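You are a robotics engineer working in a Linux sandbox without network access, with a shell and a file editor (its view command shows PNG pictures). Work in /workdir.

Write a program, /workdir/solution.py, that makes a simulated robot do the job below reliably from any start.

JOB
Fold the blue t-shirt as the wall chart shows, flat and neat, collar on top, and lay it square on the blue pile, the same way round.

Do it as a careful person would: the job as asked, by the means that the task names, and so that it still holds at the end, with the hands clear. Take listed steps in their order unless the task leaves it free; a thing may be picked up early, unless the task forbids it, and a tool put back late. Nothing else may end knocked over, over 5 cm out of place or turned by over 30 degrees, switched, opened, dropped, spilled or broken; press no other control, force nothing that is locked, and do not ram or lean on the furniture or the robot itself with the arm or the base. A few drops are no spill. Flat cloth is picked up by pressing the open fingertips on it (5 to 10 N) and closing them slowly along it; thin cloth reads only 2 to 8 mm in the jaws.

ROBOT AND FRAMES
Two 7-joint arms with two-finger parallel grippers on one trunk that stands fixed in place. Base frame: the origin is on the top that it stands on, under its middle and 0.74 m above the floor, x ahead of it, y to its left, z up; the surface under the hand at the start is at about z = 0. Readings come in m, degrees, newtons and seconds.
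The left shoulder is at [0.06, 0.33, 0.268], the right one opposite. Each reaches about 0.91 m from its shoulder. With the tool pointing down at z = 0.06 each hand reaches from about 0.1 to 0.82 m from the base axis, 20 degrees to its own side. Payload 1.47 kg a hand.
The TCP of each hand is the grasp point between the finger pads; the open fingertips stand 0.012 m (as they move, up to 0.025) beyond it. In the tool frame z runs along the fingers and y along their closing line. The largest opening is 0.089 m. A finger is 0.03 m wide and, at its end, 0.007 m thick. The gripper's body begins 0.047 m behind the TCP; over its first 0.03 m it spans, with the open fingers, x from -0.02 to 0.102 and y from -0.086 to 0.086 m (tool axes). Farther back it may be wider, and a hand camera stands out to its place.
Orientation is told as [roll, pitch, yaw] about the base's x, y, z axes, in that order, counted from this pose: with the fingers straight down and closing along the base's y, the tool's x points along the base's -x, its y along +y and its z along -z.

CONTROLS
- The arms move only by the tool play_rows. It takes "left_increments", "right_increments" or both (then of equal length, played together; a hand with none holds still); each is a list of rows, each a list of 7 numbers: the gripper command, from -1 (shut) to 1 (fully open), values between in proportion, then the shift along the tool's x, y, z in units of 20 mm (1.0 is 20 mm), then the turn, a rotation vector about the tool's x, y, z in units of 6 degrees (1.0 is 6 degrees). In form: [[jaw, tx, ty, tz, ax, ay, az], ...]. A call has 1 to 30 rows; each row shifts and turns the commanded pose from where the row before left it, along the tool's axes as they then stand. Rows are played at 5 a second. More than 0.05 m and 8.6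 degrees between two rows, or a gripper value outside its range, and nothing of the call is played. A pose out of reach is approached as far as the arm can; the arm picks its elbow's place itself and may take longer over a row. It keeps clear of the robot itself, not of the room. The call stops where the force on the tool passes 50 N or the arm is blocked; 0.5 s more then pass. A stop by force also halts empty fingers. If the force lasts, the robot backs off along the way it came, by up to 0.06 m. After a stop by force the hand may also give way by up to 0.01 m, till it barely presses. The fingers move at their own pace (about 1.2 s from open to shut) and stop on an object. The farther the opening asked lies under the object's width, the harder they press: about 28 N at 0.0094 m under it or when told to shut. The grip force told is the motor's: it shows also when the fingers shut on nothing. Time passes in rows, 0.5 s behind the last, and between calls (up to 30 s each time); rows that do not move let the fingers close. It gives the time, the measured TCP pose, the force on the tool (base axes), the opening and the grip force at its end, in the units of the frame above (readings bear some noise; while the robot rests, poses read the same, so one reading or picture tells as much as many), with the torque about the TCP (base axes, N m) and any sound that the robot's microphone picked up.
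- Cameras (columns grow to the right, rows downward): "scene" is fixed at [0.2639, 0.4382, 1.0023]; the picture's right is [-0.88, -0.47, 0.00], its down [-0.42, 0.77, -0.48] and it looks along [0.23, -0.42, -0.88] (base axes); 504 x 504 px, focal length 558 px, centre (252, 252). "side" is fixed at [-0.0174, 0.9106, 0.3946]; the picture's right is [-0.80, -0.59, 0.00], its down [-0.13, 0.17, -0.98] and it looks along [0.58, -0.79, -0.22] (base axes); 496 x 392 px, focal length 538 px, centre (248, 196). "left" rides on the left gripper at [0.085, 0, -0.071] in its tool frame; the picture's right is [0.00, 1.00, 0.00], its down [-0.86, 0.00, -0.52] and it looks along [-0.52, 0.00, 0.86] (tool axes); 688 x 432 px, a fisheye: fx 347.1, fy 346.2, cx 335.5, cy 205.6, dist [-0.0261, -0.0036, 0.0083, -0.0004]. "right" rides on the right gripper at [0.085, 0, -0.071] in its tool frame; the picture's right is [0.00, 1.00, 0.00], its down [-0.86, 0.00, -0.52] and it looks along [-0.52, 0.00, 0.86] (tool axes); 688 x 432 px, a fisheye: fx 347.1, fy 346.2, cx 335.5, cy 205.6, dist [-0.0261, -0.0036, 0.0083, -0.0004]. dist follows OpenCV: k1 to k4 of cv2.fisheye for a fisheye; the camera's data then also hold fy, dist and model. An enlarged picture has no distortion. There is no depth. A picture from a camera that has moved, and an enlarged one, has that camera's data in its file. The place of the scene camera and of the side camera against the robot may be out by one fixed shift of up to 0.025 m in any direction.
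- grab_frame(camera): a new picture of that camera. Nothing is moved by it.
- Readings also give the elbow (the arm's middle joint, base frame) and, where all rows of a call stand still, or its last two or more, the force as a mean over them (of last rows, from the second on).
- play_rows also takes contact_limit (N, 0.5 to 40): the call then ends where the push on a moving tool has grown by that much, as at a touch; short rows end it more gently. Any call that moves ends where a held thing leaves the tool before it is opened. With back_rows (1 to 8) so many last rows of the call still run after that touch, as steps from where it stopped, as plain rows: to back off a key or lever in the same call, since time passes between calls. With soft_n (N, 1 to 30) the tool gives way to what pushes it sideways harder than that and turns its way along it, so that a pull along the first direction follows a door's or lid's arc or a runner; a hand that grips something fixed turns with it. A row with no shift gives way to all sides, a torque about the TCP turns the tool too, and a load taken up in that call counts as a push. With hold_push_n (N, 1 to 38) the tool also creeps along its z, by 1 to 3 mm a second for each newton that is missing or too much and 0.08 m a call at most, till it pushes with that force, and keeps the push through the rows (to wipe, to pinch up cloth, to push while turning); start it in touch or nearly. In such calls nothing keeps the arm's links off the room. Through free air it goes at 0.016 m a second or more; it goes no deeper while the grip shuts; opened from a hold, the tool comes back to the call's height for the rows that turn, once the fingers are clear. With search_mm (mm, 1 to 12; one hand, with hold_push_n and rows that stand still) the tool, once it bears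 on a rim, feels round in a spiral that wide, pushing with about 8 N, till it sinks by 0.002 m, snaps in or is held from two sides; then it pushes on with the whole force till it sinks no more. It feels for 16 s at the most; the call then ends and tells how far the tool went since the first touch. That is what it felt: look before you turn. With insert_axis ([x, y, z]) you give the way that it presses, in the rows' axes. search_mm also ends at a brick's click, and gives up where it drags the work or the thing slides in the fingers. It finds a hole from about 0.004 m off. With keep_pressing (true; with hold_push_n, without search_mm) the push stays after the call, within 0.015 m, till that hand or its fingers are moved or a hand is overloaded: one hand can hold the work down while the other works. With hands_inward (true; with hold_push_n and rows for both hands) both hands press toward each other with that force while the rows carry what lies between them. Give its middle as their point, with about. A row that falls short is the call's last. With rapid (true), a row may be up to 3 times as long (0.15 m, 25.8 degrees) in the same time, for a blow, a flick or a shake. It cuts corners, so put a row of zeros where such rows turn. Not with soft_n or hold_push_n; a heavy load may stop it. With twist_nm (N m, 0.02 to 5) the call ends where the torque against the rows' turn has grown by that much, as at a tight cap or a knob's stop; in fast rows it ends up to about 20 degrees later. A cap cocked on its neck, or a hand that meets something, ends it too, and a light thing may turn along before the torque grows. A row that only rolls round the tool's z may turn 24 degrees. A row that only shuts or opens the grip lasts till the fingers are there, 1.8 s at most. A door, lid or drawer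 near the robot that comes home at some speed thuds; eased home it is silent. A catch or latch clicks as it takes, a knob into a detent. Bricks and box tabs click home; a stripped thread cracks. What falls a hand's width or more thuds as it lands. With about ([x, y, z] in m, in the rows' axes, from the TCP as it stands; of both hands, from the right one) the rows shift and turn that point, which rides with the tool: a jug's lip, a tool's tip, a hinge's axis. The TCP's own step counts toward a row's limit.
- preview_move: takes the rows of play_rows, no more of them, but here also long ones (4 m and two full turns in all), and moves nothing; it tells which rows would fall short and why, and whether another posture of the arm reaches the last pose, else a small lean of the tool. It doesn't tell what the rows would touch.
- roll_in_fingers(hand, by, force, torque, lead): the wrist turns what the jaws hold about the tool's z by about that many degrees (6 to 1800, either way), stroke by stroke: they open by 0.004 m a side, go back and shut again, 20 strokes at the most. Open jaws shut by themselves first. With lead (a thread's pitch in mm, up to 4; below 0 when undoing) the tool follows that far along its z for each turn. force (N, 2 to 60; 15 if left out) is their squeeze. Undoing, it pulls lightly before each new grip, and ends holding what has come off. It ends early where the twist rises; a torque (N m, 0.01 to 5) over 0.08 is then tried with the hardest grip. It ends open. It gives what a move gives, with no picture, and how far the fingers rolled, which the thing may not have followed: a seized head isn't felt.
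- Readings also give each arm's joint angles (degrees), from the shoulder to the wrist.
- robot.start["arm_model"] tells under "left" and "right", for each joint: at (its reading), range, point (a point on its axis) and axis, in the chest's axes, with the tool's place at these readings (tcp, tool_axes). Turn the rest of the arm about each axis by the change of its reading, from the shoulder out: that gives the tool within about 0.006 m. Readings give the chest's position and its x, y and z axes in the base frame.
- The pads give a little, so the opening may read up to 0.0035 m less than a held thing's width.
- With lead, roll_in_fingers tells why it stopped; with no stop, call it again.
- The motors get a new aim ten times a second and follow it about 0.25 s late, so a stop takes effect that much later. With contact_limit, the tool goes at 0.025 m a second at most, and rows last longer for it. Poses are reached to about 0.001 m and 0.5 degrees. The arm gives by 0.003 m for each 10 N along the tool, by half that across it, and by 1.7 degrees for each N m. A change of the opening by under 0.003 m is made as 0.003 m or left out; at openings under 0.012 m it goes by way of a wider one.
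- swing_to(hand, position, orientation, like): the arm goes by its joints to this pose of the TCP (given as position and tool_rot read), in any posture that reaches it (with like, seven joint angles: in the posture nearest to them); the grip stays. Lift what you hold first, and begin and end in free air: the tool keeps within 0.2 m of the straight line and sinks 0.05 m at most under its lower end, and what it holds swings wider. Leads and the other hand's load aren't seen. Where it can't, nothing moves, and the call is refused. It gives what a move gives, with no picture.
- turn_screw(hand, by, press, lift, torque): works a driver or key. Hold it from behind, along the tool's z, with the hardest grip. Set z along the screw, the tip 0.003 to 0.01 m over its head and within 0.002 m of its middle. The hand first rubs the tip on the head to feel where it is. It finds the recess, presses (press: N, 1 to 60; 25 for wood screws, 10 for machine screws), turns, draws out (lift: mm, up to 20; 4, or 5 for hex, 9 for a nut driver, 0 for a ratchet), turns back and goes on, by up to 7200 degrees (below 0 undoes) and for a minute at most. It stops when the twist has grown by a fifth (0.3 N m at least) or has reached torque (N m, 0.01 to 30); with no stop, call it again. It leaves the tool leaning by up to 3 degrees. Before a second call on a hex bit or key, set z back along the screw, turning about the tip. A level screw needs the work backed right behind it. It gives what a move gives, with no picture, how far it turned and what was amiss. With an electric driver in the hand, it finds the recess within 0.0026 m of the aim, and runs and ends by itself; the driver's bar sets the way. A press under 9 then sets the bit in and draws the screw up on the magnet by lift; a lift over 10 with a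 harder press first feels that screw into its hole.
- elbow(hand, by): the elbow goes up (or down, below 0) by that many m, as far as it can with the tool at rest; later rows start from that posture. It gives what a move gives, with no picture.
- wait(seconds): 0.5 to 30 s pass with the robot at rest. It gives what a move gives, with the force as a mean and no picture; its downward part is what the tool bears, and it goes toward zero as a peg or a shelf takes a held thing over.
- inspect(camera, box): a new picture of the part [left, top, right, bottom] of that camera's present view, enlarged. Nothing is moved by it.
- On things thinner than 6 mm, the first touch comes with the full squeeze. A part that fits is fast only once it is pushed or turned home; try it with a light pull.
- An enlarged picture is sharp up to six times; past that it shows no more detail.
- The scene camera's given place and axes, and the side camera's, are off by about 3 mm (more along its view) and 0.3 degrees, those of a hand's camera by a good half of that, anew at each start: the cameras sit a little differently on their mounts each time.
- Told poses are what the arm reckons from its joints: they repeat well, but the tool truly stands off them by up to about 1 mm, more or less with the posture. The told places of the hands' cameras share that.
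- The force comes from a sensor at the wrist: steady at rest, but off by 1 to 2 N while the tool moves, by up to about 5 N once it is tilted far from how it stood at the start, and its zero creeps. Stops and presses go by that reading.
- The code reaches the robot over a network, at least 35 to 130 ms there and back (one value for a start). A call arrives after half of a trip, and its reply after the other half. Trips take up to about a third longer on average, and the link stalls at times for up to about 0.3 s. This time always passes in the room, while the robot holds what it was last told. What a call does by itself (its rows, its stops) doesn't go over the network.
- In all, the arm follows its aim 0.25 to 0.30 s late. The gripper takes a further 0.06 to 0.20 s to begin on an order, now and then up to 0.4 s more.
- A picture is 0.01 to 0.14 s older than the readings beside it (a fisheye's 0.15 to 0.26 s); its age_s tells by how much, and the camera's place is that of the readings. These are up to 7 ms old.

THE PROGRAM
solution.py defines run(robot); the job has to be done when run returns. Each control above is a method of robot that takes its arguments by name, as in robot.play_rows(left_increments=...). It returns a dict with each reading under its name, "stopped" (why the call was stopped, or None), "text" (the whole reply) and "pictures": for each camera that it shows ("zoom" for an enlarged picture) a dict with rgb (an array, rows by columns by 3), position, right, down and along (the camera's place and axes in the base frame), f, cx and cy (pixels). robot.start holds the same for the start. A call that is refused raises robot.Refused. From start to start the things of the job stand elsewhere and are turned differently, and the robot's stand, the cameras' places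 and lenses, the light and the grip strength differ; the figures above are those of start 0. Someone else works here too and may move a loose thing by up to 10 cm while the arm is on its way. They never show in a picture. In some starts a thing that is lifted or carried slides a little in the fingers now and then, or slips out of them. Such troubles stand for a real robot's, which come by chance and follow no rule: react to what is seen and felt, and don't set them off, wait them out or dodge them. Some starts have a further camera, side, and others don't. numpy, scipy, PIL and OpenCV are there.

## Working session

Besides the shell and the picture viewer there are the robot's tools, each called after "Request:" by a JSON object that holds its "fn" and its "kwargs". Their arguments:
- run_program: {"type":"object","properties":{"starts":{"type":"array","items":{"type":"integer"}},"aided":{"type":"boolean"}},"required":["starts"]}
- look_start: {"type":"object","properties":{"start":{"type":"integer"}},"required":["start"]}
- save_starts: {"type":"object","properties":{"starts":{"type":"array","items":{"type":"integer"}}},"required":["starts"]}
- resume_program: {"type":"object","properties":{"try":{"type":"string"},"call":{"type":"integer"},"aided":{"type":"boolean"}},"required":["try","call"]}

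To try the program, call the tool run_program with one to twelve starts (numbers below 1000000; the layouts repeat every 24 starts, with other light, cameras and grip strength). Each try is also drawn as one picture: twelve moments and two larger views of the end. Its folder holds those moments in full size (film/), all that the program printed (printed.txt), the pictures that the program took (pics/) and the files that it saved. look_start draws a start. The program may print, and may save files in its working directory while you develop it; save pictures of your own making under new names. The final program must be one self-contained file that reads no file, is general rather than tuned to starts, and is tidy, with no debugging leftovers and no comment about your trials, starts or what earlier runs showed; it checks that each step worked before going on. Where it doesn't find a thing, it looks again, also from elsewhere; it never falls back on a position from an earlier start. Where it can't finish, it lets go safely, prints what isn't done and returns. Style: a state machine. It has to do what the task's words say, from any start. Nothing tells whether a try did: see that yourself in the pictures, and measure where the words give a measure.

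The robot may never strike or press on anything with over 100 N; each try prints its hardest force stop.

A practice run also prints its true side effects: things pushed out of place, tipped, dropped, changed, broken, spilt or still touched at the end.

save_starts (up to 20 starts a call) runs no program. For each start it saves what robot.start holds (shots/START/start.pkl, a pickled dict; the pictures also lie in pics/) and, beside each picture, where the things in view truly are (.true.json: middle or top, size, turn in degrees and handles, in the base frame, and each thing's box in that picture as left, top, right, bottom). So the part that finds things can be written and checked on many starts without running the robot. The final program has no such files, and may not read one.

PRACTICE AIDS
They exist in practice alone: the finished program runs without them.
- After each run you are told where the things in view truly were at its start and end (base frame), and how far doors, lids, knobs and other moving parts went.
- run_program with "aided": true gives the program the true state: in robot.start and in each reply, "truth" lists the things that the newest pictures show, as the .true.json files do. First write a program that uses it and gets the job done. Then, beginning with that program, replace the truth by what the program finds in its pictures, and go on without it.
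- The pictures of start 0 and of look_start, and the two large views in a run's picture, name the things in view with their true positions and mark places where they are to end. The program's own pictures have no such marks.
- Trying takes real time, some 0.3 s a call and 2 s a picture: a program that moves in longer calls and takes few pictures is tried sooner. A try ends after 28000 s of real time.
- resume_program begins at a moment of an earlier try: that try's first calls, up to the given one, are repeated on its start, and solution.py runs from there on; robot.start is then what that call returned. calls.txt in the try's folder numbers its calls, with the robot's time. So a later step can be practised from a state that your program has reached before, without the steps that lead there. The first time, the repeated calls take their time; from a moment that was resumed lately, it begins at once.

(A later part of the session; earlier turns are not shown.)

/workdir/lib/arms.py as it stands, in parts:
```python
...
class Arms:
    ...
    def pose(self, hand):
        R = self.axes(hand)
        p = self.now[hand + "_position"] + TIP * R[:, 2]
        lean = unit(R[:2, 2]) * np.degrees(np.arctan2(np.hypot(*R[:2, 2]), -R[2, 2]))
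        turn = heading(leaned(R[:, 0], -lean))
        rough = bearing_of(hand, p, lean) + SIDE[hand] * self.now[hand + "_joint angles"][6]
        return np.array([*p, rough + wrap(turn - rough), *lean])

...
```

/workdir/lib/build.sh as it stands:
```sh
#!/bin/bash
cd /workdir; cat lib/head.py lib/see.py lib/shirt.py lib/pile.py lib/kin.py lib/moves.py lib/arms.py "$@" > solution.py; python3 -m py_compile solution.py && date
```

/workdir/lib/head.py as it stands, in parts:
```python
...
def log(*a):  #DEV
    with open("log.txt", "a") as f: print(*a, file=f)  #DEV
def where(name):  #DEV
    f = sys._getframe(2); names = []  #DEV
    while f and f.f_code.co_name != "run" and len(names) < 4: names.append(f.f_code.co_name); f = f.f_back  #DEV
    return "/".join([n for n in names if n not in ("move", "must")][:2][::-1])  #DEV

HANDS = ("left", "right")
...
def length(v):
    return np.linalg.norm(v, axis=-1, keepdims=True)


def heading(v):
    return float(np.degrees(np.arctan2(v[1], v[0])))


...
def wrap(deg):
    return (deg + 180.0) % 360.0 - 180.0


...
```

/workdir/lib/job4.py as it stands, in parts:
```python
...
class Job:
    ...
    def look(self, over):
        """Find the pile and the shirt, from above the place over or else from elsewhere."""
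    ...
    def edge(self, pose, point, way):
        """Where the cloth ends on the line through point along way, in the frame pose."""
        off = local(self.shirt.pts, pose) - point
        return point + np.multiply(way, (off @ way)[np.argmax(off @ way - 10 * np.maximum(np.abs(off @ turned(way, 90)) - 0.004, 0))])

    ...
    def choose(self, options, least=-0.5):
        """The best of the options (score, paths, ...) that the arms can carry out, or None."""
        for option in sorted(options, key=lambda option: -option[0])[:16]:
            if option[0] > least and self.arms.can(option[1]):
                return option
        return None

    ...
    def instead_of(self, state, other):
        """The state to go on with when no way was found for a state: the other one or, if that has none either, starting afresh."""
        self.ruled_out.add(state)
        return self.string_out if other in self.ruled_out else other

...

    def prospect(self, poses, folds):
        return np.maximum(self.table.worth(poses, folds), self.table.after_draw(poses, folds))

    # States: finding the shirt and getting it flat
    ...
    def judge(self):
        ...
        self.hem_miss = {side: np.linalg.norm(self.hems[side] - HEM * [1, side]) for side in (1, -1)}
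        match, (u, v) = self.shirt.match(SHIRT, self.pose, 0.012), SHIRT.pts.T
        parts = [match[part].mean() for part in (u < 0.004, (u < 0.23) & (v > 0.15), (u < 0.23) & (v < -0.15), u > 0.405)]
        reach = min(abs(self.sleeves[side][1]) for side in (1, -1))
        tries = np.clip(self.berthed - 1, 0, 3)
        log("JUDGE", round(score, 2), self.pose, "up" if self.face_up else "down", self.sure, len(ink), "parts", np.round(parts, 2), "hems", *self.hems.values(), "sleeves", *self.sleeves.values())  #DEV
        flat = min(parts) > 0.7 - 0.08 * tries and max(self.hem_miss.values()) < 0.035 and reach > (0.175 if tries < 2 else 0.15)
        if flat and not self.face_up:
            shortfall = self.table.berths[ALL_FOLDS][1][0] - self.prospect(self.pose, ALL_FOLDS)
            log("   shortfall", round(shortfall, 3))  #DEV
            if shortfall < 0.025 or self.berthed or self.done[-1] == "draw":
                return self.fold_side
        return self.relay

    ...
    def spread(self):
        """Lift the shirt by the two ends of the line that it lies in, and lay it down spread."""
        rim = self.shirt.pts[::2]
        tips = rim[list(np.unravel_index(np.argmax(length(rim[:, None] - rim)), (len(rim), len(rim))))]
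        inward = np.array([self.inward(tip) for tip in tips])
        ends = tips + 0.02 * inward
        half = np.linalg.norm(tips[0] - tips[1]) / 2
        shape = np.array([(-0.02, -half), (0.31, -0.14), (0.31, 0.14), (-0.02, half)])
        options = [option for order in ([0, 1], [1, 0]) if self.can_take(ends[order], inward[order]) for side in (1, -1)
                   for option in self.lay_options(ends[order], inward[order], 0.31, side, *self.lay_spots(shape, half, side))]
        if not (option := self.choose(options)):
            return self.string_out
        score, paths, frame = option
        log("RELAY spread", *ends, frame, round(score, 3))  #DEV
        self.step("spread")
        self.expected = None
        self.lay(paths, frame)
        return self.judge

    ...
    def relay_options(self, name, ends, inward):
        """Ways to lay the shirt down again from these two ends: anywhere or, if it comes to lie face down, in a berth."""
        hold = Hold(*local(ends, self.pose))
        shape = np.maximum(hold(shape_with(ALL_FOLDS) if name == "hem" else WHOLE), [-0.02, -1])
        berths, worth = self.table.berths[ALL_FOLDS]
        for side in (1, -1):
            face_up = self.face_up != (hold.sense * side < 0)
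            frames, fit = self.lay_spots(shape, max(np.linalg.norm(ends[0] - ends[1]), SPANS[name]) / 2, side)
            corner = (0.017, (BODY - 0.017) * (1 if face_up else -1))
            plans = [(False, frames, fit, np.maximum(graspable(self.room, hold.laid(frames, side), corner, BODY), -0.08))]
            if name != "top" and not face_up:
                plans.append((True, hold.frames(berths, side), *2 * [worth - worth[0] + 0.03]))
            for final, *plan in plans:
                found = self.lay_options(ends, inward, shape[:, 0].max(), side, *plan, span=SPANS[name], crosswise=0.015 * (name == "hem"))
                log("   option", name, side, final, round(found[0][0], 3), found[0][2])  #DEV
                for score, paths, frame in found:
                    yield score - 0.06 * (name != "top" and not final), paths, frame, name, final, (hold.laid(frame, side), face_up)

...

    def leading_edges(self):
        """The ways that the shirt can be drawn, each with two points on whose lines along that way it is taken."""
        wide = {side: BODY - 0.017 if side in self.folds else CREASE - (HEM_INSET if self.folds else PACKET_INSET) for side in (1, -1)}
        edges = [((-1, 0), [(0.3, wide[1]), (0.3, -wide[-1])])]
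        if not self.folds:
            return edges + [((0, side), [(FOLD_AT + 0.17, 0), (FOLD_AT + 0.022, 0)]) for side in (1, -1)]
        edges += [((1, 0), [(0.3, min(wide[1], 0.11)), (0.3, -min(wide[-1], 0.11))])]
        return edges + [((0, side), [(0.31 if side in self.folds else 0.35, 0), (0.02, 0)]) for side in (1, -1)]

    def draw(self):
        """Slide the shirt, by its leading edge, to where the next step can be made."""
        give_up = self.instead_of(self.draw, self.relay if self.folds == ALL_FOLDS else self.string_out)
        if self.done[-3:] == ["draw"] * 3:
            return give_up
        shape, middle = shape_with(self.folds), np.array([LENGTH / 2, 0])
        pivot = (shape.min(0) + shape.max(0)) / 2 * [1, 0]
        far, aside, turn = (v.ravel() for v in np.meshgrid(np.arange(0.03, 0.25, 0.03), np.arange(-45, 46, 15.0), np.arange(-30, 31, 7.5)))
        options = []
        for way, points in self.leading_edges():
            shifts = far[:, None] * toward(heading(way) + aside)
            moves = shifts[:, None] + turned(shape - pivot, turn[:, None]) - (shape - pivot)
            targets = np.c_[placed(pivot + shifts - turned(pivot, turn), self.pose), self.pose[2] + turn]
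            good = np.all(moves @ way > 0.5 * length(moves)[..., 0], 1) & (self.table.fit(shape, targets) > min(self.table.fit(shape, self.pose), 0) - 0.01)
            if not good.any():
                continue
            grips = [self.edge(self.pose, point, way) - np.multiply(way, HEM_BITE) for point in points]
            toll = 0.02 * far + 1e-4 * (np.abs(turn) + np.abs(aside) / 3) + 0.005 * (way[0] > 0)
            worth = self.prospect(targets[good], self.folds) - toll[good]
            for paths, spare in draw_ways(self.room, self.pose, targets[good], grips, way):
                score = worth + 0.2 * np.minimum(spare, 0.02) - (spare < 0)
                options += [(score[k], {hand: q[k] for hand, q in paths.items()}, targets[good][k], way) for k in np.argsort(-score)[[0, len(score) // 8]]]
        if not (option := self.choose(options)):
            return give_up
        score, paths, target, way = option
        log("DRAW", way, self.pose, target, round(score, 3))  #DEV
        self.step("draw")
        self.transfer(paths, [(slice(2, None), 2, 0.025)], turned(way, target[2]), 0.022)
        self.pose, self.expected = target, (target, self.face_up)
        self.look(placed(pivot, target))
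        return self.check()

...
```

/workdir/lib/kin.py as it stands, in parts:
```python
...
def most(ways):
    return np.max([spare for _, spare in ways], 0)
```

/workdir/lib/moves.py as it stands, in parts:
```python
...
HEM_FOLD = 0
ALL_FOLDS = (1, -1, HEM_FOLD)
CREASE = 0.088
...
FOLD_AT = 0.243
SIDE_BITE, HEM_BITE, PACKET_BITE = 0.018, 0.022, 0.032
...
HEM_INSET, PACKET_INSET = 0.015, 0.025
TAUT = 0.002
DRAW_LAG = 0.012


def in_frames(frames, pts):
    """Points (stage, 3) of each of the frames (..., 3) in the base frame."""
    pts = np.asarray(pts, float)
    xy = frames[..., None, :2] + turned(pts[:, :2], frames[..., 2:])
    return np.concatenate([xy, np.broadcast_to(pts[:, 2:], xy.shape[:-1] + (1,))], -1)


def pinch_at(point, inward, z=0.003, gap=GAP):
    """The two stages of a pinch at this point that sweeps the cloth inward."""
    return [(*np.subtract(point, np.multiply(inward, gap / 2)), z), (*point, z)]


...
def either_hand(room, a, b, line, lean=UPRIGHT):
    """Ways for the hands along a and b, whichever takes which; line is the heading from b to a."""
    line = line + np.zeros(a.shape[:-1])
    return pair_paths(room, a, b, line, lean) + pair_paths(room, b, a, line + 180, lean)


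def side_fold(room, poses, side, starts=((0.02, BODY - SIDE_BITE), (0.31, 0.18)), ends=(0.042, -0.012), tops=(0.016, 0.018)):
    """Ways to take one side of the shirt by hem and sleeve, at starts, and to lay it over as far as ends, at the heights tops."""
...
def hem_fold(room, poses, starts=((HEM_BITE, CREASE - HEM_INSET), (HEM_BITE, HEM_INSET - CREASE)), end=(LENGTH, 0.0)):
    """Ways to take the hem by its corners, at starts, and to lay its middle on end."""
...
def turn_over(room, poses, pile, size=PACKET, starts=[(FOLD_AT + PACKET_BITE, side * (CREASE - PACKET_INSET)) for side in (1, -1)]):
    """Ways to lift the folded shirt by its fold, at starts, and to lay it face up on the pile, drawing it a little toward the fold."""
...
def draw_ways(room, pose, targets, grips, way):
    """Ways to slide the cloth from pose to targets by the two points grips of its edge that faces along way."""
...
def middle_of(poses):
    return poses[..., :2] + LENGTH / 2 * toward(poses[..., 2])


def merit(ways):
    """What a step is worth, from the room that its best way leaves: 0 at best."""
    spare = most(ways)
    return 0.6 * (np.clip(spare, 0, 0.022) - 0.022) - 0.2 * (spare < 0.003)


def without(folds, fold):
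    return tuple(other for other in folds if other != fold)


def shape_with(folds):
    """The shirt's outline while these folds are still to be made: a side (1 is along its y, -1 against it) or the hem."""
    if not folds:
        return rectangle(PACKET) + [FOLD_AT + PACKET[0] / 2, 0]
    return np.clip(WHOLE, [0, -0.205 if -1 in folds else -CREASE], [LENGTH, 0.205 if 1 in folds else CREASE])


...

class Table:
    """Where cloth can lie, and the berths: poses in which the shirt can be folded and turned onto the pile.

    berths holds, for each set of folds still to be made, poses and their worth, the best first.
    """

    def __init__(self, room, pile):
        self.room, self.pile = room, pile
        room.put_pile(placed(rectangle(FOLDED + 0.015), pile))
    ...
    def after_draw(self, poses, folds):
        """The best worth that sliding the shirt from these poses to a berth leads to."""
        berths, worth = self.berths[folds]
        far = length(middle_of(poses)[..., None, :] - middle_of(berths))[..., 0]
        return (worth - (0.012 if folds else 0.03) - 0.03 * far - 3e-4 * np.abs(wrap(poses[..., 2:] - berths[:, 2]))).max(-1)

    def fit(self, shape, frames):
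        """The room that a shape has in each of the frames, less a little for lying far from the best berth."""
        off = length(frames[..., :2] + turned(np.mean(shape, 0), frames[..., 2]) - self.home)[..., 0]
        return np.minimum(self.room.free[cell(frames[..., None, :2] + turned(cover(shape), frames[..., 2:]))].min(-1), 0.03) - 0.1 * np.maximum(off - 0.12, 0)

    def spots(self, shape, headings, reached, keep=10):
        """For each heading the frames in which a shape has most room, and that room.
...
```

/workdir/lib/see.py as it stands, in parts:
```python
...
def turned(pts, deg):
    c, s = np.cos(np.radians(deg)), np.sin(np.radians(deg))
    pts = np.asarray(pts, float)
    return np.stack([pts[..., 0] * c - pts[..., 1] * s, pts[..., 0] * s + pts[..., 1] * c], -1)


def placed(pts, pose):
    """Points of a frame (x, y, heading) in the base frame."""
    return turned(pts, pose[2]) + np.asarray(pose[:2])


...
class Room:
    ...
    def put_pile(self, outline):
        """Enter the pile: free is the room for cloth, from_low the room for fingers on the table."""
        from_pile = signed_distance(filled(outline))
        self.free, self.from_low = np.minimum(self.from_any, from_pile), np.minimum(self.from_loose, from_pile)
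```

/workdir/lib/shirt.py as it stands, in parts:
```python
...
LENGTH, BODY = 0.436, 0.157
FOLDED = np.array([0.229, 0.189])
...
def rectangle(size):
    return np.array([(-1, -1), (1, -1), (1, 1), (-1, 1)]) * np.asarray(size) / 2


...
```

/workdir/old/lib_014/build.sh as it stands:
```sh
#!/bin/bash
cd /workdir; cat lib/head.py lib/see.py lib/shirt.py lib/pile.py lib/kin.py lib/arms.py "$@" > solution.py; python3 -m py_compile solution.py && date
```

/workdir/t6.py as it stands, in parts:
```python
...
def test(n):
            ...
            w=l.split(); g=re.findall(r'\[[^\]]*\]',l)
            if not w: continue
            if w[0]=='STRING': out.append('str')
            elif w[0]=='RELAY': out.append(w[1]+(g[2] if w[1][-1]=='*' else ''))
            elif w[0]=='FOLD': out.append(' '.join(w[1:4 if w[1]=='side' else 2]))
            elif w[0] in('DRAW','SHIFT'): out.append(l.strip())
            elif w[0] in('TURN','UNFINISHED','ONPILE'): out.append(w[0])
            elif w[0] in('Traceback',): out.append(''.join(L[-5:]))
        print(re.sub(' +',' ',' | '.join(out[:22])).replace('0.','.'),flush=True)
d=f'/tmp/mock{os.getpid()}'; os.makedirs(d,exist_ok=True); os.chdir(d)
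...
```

```bash
cd /workdir; cp lib/moves.py old/moves_019.py; cp lib/job4.py old/job4_019.py; python3 - <<'EOF'
import re
s=open('lib/moves.py').read()
a=s.index('class Table:'); b=s.index('    def fit(self, shape, frames):')
s=s[:a]+'''def leading_edges(folds):
    """The ways that the shirt can be drawn, each with the two points of its rim that it is taken by."""
    if not folds:
        return [((-1, 0), [(FOLD_AT, side * (CREASE - PACKET_INSET)) for side in (1, -1)]),
                *(((0, side), [(FOLD_AT + u, side * CREASE) for u in (0.17, 0.022)]) for side in (1, -1))]
    wide = {side: BODY if side in folds else CREASE for side in (1, -1)}
    return [((-1, 0), [(0, side * (wide[side] - HEM_INSET)) for side in (1, -1)]),
            ((1, 0), [(0.41, side * min(wide[side] - HEM_INSET, 0.11)) for side in (1, -1)]),
            *(((0, side), [(0.31, side * 0.2) if side in folds else (0.35, side * CREASE), (0.02, side * wide[side])]) for side in (1, -1))]


class Table:
    """Where cloth can lie, and the berths: poses from which the shirt can be folded and turned onto the pile.

    berths holds, for each set of folds still to be made, poses and their worth, the best first. The worth is 0 at best and falls
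    with every tight move and every draw on the way to the pile.
    """

    def __init__(self, room, pile):
        self.room, self.pile = room, pile
        room.put_pile(placed(rectangle(FOLDED + 0.015), pile))
        self.home = np.array([0.36, 0.05])
        self.berths, self.berth_holds = {}, {}
        for folds in ((), (HEM_FOLD,), (1, HEM_FOLD), (-1, HEM_FOLD), ALL_FOLDS):
            reached = [(hand, (u, 0), 0.7) for hand in HANDS for u in (shape_with(folds)[:, 0].min(), 0.31)]
            poses, _ = self.spots(shape_with(folds), np.arange(60, 301, 10.0), reached, keep=50)
            worth = np.concatenate([self.worth(part, folds) for part in np.array_split(poses, 1 + len(poses) // 200)])
            order = np.argsort(-worth)
            kept = np.r_[order[:200], order[200::4]]
            poses, worth, holds = poses[kept], worth[kept], self.holds(poses[kept], folds)
            for _ in range(3):
                self.berths[folds], self.berth_holds[folds] = (poses, worth), holds
                worth = np.maximum(worth, (self.draws(poses, folds).max(-1) + holds).max(0))
            best = np.argsort(-worth)
            self.berths[folds], self.berth_holds[folds] = (poses[best], worth[best]), holds[:, best]
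            log("BERTHS", folds, len(poses), *[f"{poses[k]} {worth[k]:.3f} |" for k in best[[0, 20, -1]]])  #DEV
        self.home = middle_of(self.berths[ALL_FOLDS][0][0])

    def snug(self, poses, folds):
        fit = self.fit(shape_with(folds), poses)
        return 1.5 * (np.minimum(fit, 0.01) - 0.01) + 0.1 * (fit - 0.03)

    def worth(self, poses, folds):
        """What these poses are worth if the next fold, or the turn onto the pile, is made in them."""
        if not folds:
            return merit(turn_over(self.room, poses, self.pile)) + self.snug(poses, folds)
        merits = []
        for fold in without(folds, HEM_FOLD) or folds:
            merits.append(merit(side_fold(self.room, poses, fold) if fold != HEM_FOLD else hem_fold(self.room, poses)))
            if (possible := merits[-1] > IMPOSSIBLE).any():
                merits[-1][possible] += self.prospect(poses[possible], without(folds, fold))
        return np.max(merits, 0) + self.snug(poses, folds)

    def prospect(self, poses, folds):
        """What these poses are worth if the shirt may first be drawn elsewhere."""
        return np.maximum(self.worth(poses, folds), (self.draws(poses, folds).max(-1) + self.holds(poses, folds)).max(0))

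    def holds(self, poses, folds):
        """The merit of taking the shirt in these poses by each of its leading edges."""
        merits = []
        for way, points in leading_edges(folds):
            a, b = (in_frames(poses, pinch_at(point - np.multiply(way, HEM_BITE), np.negative(way))) for point in points)
            merits.append(merit(either_hand(self.room, a, b, poses[:, 2:] + heading(np.subtract(*points))), 0.008))
        return np.array(merits)

    def draws(self, poses, folds):
        """The worth of drawing the shirt by each leading edge from each of the poses to each berth. No part of it may be pushed."""
        (berths, worth), shape = self.berths[folds], shape_with(folds)
        corners = np.c_[(shape.min(0) + shape.max(0)) / 2 + rectangle(np.ptp(shape, axis=0)), np.zeros(4)]
        moves = turned(in_frames(berths, corners)[..., :2] - in_frames(poses, corners)[:, None, :, :2], -poses[:, 2, None, None])
        far, turn = length(moves)[..., 0], np.abs(wrap(berths[:, 2] - poses[:, 2:]))
        left = worth + self.snug(berths, folds) - (0.012 if folds else 0.02) - 0.03 * far.mean(-1) - 2e-4 * turn - (turn > 42) - (far.max(-1) < 0.03)
        return np.array([left + holds - 0.005 * (way[0] > 0) - np.any(moves @ way < 0.5 * far - 0.008, -1)
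                         for (way, _), holds in zip(leading_edges(folds), self.berth_holds[folds])])

'''+s[b:]
s=s.replace('''def merit(ways):
    """What a step is worth, from the room that its best way leaves: 0 at best."""
    spare = most(ways)
    return 0.6 * (np.clip(spare, 0, 0.022) - 0.022) - 0.2 * (spare < 0.003)
''','''def merit(ways, enough=0.022):
    """What a step is worth, from the room that its best way leaves: 0 at best."""
    spare = most(ways)
    return np.where(spare < 0.003, IMPOSSIBLE, 0.6 * np.minimum(spare - enough, 0))
''').replace('DRAW_LAG = 0.012\n','DRAW_LAG = 0.012\nIMPOSSIBLE = -0.5\n')
open('lib/moves.py','w').write(s)

s=open('lib/job4.py').read()
s=s.replace('''    def prospect(self, poses, folds):
        return np.maximum(self.table.worth(poses, folds), self.table.after_draw(poses, folds))
''','''    def prospect(self, folds):
        return self.table.prospect(self.pose[None], folds)[0]
''').replace('self.prospect(self.pose, ','self.prospect(')
a=s.index('    def leading_edges(self):'); b=s.index('        if not (option := self.choose(options)):\n            return give_up')
s=s[:a]+'''    def draw(self):
        """Slide the shirt, by its leading edge, to where the next step can be made."""
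        give_up = self.instead_of(self.draw, self.relay if self.folds == ALL_FOLDS else self.string_out)
        if self.done[-5:] == ["draw"] * 5:
            return give_up
        shape, options = shape_with(self.folds), []
        for (way, points), worth in zip(leading_edges(self.folds), self.table.draws(self.pose[None], self.folds)[:, 0]):
            best = np.argsort(-worth)[:40]
            targets = self.table.berths[self.folds][0][best]
            halfway = self.pose + np.c_[targets[:, :2] - self.pose[:2], wrap(targets[:, 2] - self.pose[2])] / 2
            worth = worth[best] + np.minimum(self.table.fit(shape, halfway) + 0.01, 0)
            grips = [self.edge(self.pose, point, way) - np.multiply(way, HEM_BITE) for point in points]
            for paths, spare in draw_ways(self.room, self.pose, targets, grips, way):
                score = worth + 0.2 * np.minimum(spare, 0.02) - (spare < 0)
                options += [(score[k], {hand: q[k] for hand, q in paths.items()}, targets[k], way) for k in np.argsort(-score)[[0, 5]]]
'''+s[b:]
s=s.replace('self.look(placed(pivot, target))','self.look(placed(shape.mean(0), target))')
s=s.replace('''        berths, worth = self.table.berths[ALL_FOLDS]
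''','''        berths, worth = (best[:160] for best in self.table.berths[ALL_FOLDS])
''')
open('lib/job4.py','w').write(s)
EOF
lib/build.sh lib/job4.py; export OMP_NUM_THREADS=1; (python3 t6.py 6 16 1 0 > /tmp/m6.txt &  python3 t6.py 11 8 19 2 > /tmp/m11.txt; wait); cat /tmp/m6.txt /tmp/m11.txt
```

```text
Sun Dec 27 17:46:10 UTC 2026
===== 6 36 s 393 sim
str | spread | top | hem*[ .601 .216 16.018] | side 1 -.026 | DRAW (0, 1) [ .624 .204 161.373] [ .58 .17 18. ] -.062 | DRAW (-1, 0) [ .579 .168 179.923] [ .64 .21 19. ] -.042 | side -1 .0 | DRAW (0, -1) [ .639 .209 -169.869] [ .58 .25 19. ] -.02 | hem | TURN | ONPILE
===== 16 30 s 398 sim
str | spread | DRAW (1, 0) [-.045 -.131 39.315] [ .16 -.09 6. ] -.306 | side*[ .346 -.089 162.092] | side -1 -.084 | DRAW (0, -1) [ .164 -.233 81.48 ] [ .22 -.17 8. ] -.095 | side 1 -.063 | hem | DRAW (-1, 0) [ .219 -.166 79.287] [ .4 -.23 12. ] -.064 | DRAW (0, -1) [ .402 -.229 12.245] [ .6 -.03 15. ] -.032 | TURN | ONPILE
===== 1 35 s 396 sim
str | spread | side | top | hem | side*[ .124 .278 302.797] | side 1 -.065 | side -1 -.025 | DRAW (0, 1) [ .366 .264 -138.565] [ .36 .21 24. ] -.023 | hem | TURN | ONPILE
===== 0 37 s 324 sim
str | spread | top | hem*[ .56 .229 18.041] | side 1 .007 | DRAW (0, 1) [ .584 .226 -178.165] [ .58 .21 19. ] -.025 | side -1 .001 | hem | TURN | ONPILE
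===== 11 36 s 355 sim
str | spread | top | hem*[ .32 -.09 89.876] | side 1 -.082 | DRAW (0, 1) [ .324 -.114 91.599] [ .26 -.09 9. ] -.095 | side -1 -.063 | hem | DRAW (-1, 0) [ .258 -.086 9. ] [ .52 -.13 13. ] -.066 | TURN | ONPILE
Not done: the shirt does not lie neatly folded on the pile after many attempts
===== 8 51 s 633 sim
str | spread | side | top | hem*[ .484 .23 279.91 ] | side -1 -.115 | DRAW (-1, 0) [ .481 .246 -78.325] [ .46 .33 27. ] -.147 | side*[ .666 .105 197.733] | side -1 -.115 | DRAW (-1, 0) [ .481 .246 -78.325] [ .46 .33 27. ] -.147 | side*[ .666 .105 197.733] | side -1 -.115 | DRAW (-1, 0) [ .481 .246 -78.325] [ .46 .33 27. ] -.147 | side*[ .666 .105 197.733] | side -1 -.115 | DRAW (-1, 0) [ .481 .246 -78.325] [ .46 .33 27. ] -.147 | side*[ .666 .105 197.733] | side -1 -.115 | DRAW (-1, 0) [ .481 .246 -78.325] [ .46 .33 27. ] -.147 | side*[ .666 .105 197.733] | UNFINISHED
===== 19 35 s 324 sim
str | spread | top | hem*[ .602 .157 16.073] | side 1 -.007 | DRAW (0, 1) [ .623 .144 161.418] [ .54 .09 17. ] -.043 | side -1 -.011 | hem | TURN | ONPILE
===== 2 36 s 362 sim
str | spread | top | side*[ .429 -.091 145.576] | side -1 -.013 | DRAW (-1, 0) [ .442 .149 -138.177] [ .44 .23 22. ] -.043 | side 1 .013 | hem | DRAW (0, 1) [ .438 .229 -139.901] [ .5 .23 22. ] -.029 | TURN | ONPILE
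```

```bash
cd /workdir; sed -i "s/\.replace('0\.','\.')/.replace(' 0.',' .').replace('-0.','-.').replace('[0.','[.')/" t6.py; export OMP_NUM_THREADS=1; (python3 t6.py 8 > /tmp/m6.txt &  python3 t6.py 16 > /tmp/m11.txt; wait); head -62 /tmp/m6.txt;  head -32 /tmp/m11.txt
```

```text
Not done: the shirt does not lie neatly folded on the pile after many attempts
===== 8 48 s 633 sim
BERTHS () 463 [ 0.66 0.25 240. ] -0.009 | [ 0.62 0.39 200. ] -0.030 | [ 0.68 0.29 190. ] -0.571 |
BERTHS (0,) 460 [ 0.48 0.27 270. ] -0.041 | [ 0.54 0.25 280. ] -0.062 | [ 0.66 0.19 220. ] -0.607 |
BERTHS (1, 0) 427 [ 0.46 0.33 270. ] -0.101 | [ 0.4 0.27 280. ] -0.131 | [ 0.72 0.15 190. ] -0.723 |
BERTHS (-1, 0) 412 [ 0.56 0.27 280. ] -0.065 | [ 0.56 0.23 280. ] -0.086 | [ 0.72 0.09 200. ] -0.728 |
BERTHS (1, -1, 0) 462 [ 0.5 0.25 280. ] -0.207 | [ 0.6 0.17 260. ] -0.241 | [ 0.66 0.25 210. ] -0.895 |
JUDGE unknown [] 0.236
STRING left [0.225 0.338] [ 0.54 0.41 -90. ] 0.027
JUDGE unknown [] 0.473
RELAY spread [ 0.532 -0.026] [0.542 0.411] [ 0.68 0.13 190. ] 0.016
JUDGE 0.6 [ 0.759 0.287 -130.6 ] down False 0 parts [0.08 0. 1. 1. ] hems [0.318 0.235] [ 0.005 -0.155] sleeves [0.323 0.238] [ 0.322 -0.242]
 grip top -0.024
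 grip side 0.007
 option side 1 False -0.005 [ 0.48 0.49 -90. ]
 option side 1 True -1.082 [ 0.289 0.047 365.438]
 option side -1 False -0.015 [ 0.7 0.31 190. ]
RELAY side [0.634 0.361] [0.387 0.189] [ 0.48 0.49 -90. ] -0.072 expect (array([ 0.691, 0.358, -165.438]), np.False_) turns [[-55.0, 0.0, 0.0], [-90.0, 0.0, 0.0]] [[35.0, 0.0, 0.0], [0.0, 16.0, 47.0]]
JUDGE 0.99 [ 0.696 0.355 -163.811] down True 0 parts [0.99 1. 1. 1. ] hems [0.003 0.156] [ 0.003 -0.154] sleeves [0.319 0.244] [ 0.32 -0.242]
 shortfall 0.322
 grip hem 0.011
 grip side 0.029
 grip side 0.031
 grip top 0.064
 option top 1 False -0.004 [ 0.28 0.39 -30. ]
 option top -1 False 0.015 [ 0.58 0.23 150. ]
RELAY top [0.333 0.477] [0.454 0.056] [ 0.58 0.23 150. ] -0.049 expect (array([ 0.307, 0.389, -30.049]), np.True_) turns [[106.0, 0.0, 0.0], [60.0, 15.0, -0.0]] [[106.0, 0.0, 0.0], [60.0, 0.0, 0.0]]
JUDGE 0.67 [ 0.313 0.384 -28.528] up True 1207 parts [1. 1. 1. 0.] hems [0.003 0.154] [ 0.004 -0.156] sleeves [0.318 0.242] [ 0.317 -0.242]
 grip hem 0.012
 option hem 1 False 0.012 [0.2 0.35 0. ]
 option hem -1 False 0.003 [ 0.54 -0.11 90. ]
 option hem -1 True -0.0 [ 0.484 0.23 279.91 ]
 grip side 0.031
 grip side 0.032
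 option side 1 False -0.024 [0.18 0.37 0. ]
 option side -1 False -0.028 [ 0.52 0.37 250. ]
 option side -1 True -0.019 [ 0.679 0.026 195.833]
RELAY hem* [0.396 0.495] [0.265 0.253] [ 0.484 0.23 279.91 ] -0.012 expect (array([ 0.48, 0.25, -80. ]), np.False_) turns [[-118.0, 0.0, 0.0], [10.0, 0.0, 0.0]] [[-28.0, 0.0, 0.0], [100.0, 19.0, 20.0]
JUDGE 0.8 [ 0.485 0.246 -78.473] down True 0 parts [1. 0.99 0.92 1. ] hems [0.002 0.153] [ 0.003 -0.153] sleeves [0.325 0.204] [ 0.324 -0.203]
 shortfall -0.026
 side 1 [0.021 0.136] [0.321 0.182] 0.172 [0.089 0.087] [-0.075 -0.107]
 side -1 [0.022 0.136] [0.322 0.182] 0.182 [0.089 0.087] [ 0.034 -0.149]
FOLD side -1 -0.115 [[-78.0, 0.0, 0.0], [-78.0, 0.0, 0.0]] [[102.0, 0.0, 0.0], [102.0, 0.0, 0.0]]
CHECK (1, 0) [ 0.481 0.246 -78.325] moved [-0.001 -0.004] [0.429 0.244] 0.96 [85 84 84 84 84 84 87 86 86 87]
 side 1 [0.022 0.138] [0.321 0.183] 0.173 [0.092 0.086] [-0.073 -0.075]
DRAW (-1, 0) [ 0.481 0.246 -78.325] [ 0.46 0.33 270. ] -0.147
CHECK (1, 0) [ 0.457 0.329 -89.978] moved [ 0.001 -0.003] [0.428 0.244] 0.91 [84 84 84 84 84 84 84 84 69 84]
JUDGE 0.52 [ 0.457 0.329 -90.21 ] down False 0 parts [0.76 1. 0. 0.84] hems [0.003 0.153] [ 0.005 -0.083] sleeves [0.333 0.203] [ 0.388 -0.083]
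 grip side 0.027
 option side 1 False -0.02 [0.22 0.37 0. ]
 option side -1 False -0.019 [ 0.64 0.17 210. ]
 option side -1 True 0.014 [ 0.666 0.105 197.733]
RELAY side* [0.594 0.308] [ 0.635 -0.001] [ 0.666 0.105 197.733] -0.013 expect (array([ 0.48, 0.25, -80. ]), np.False_) turns [[-82.0, 0.0, 0.0], [-72.0, 0.0, 0.0]] [[98.0, 0.0, -0.0], [108.0, 26.0, 0
JUDGE 0.93 [ 0.485 0.246 -78.56 ] down True 0 parts [0.99 0.99 0.92 1. ] hems [0.002 0.153] [ 0.004 -0.153] sleeves [0.315 0.234] [ 0.321 -0.241]
 shortfall -0.026
 side 1 [0.021 0.136] [0.309 0.213] 0.173 [0.089 0.087] [-0.074 -0.107]
 side -1 [0.023 0.137] [0.319 0.22 ] 0.22 [0.089 0.087] [ 0.034 -0.149]
FOLD side -1 -0.115 [[-79.0, 0.0, 0.0], [-79.0, 0.0, 0.0]] [[101.0, 0.0, 0.0], [101.0, 0.0, 0.0]]
CHECK (1, 0) [ 0.481 0.246 -78.325] moved [-0. -0.004] [0.429 0.244] 0.96 [85 84 84 84 84 84 87 86 86 87]
 side 1 [0.022 0.138] [0.321 0.183] 0.173 [0.092 0.086] [-0.073 -0.075]
DRAW (-1, 0) [ 0.481 0.246 -78.325] [ 0.46 0.33 270. ] -0.147
CHECK (1, 0) [ 0.457 0.329 -89.978] moved [ 0.001 -0.003] [0.428 0.244] 0.91 [84 84 84 84 84 84 84 84 69 84]
===== 16 29 s 398 sim
BERTHS () 463 [ 0.64 0.13 180. ] -0.000 | [ 0.58 0.13 190. ] -0.002 | [ 0.48 0.19 220. ] -0.529 |
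BERTHS (0,) 445 [ 0.36 0.21 240. ] -0.011 | [ 0.36 0.15 230. ] -0.033 | [ 0.62 0.11 170. ] -0.581 |
BERTHS (1, 0) 436 [ 0.2 0.17 260. ] -0.062 | [ 0.46 0.25 200. ] -0.082 | [ 0.36 -0.27 130. ] -0.654 |
BERTHS (-1, 0) 436 [ 0.42 0.19 230. ] -0.077 | [ 0.1 -0.19 80. ] -0.095 | [ 0.4 0.03 160. ] -0.689 |
BERTHS (1, -1, 0) 463 [ 0.18 -0.15 80. ] -0.146 | [ 0.14 -0.23 80. ] -0.178 | [ 0.64 -0.09 170. ] -0.633 |
JUDGE unknown [] 0.232
STRING right [0.307 0.069] [ 0.36 -0.27 120. ] 0.034
JUDGE unknown [] 0.476
RELAY spread [ 0.364 -0.27 ] [0.148 0.112] [0.06 0.01 0. ] -0.016
JUDGE 0.57 [-0.045 -0.131 39.315] down False 0 parts [0.08 0. 1. 1. ] hems [0.32 0.238] [ 0.006 -0.156] sleeves [0.324 0.239] [ 0.322 -0.242]
 grip top -0.024
 grip side 0.008
 grip hem 0.724
DRAW (1, 0) [-0.045 -0.131 39.315] [ 0.16 -0.09 60. ] -0.306
JUDGE 0.79 [ 0.16 -0.09 60.075] down True 0 parts [0.99 1. 0.68 1. ] hems [-0.001 0.157] [ 0.004 -0.155] sleeves [0.324 0.203] [ 0.325 -0.204]
 grip hem 0.008
 grip side 0.022
 grip side 0.025
 option side 1 False -0.006 [ 0.16 0.25 -40. ]
 option side -1 False -0.029 [ 0.34 -0.03 170. ]
 option side -1 True 0.018 [ 0.346 -0.089 162.092]
RELAY side* [0.476 0.099] [ 0.29 -0.141] [ 0.346 -0.089 162.092] -0.007 expect (array([ 0.16, -0.23, 80. ]), np.False_) turns [[-128.0, 0.0, 0.0], [-108.0, 0.0, 0.0]] [[-38.0, 0.0, 0.0], [-18.0, 0.0,
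JUDGE 0.88 [ 0.164 -0.234 81.486] down True 0 parts [1. 1. 0.92 1. ] hems [0.001 0.158] [ 0.001 -0.154] sleeves [0.344 0.214] [ 0.322 -0.244]
 shortfall 0.013
 side 1 [0.02 0.141] [0.342 0.192] 0.172 [0.089 0.087] [-0.015 -0.095]
 side -1 [0.02 0.138] [0.322 0.222] 0.212 [0.089 0.087] [ 0.015 -0.099]
FOLD side -1 -0.084 [[-99.0, 0.0, 0.0], [-99.0, 0.0, 0.0]] [[-99.0, 0.0, 0.0], [-99.0, -11.0, -8.0]]
CHECK (1, 0) [ 0.164 -0.233 81.48 ] moved [ 0.001 -0. ] [0.43 0.25] 0.97 [89 89 89 89 88 88 90 89 88 88]
 side 1 [0.02 0.141] [0.32 0.185] 0.165 [0.089 0.084] [-0.024 -0.086]
DRAW (0, -1) [ 0.164 -0.233 81.48 ] [ 0.22 -0.17 80. ] -0.095
CHECK (1, 0) [ 0.222 -0.169 80.064] moved [ 0.001 -0.002] [0.429 0.245] 0.95 [84 84 84 84 85 85 85 85 86 85]
```

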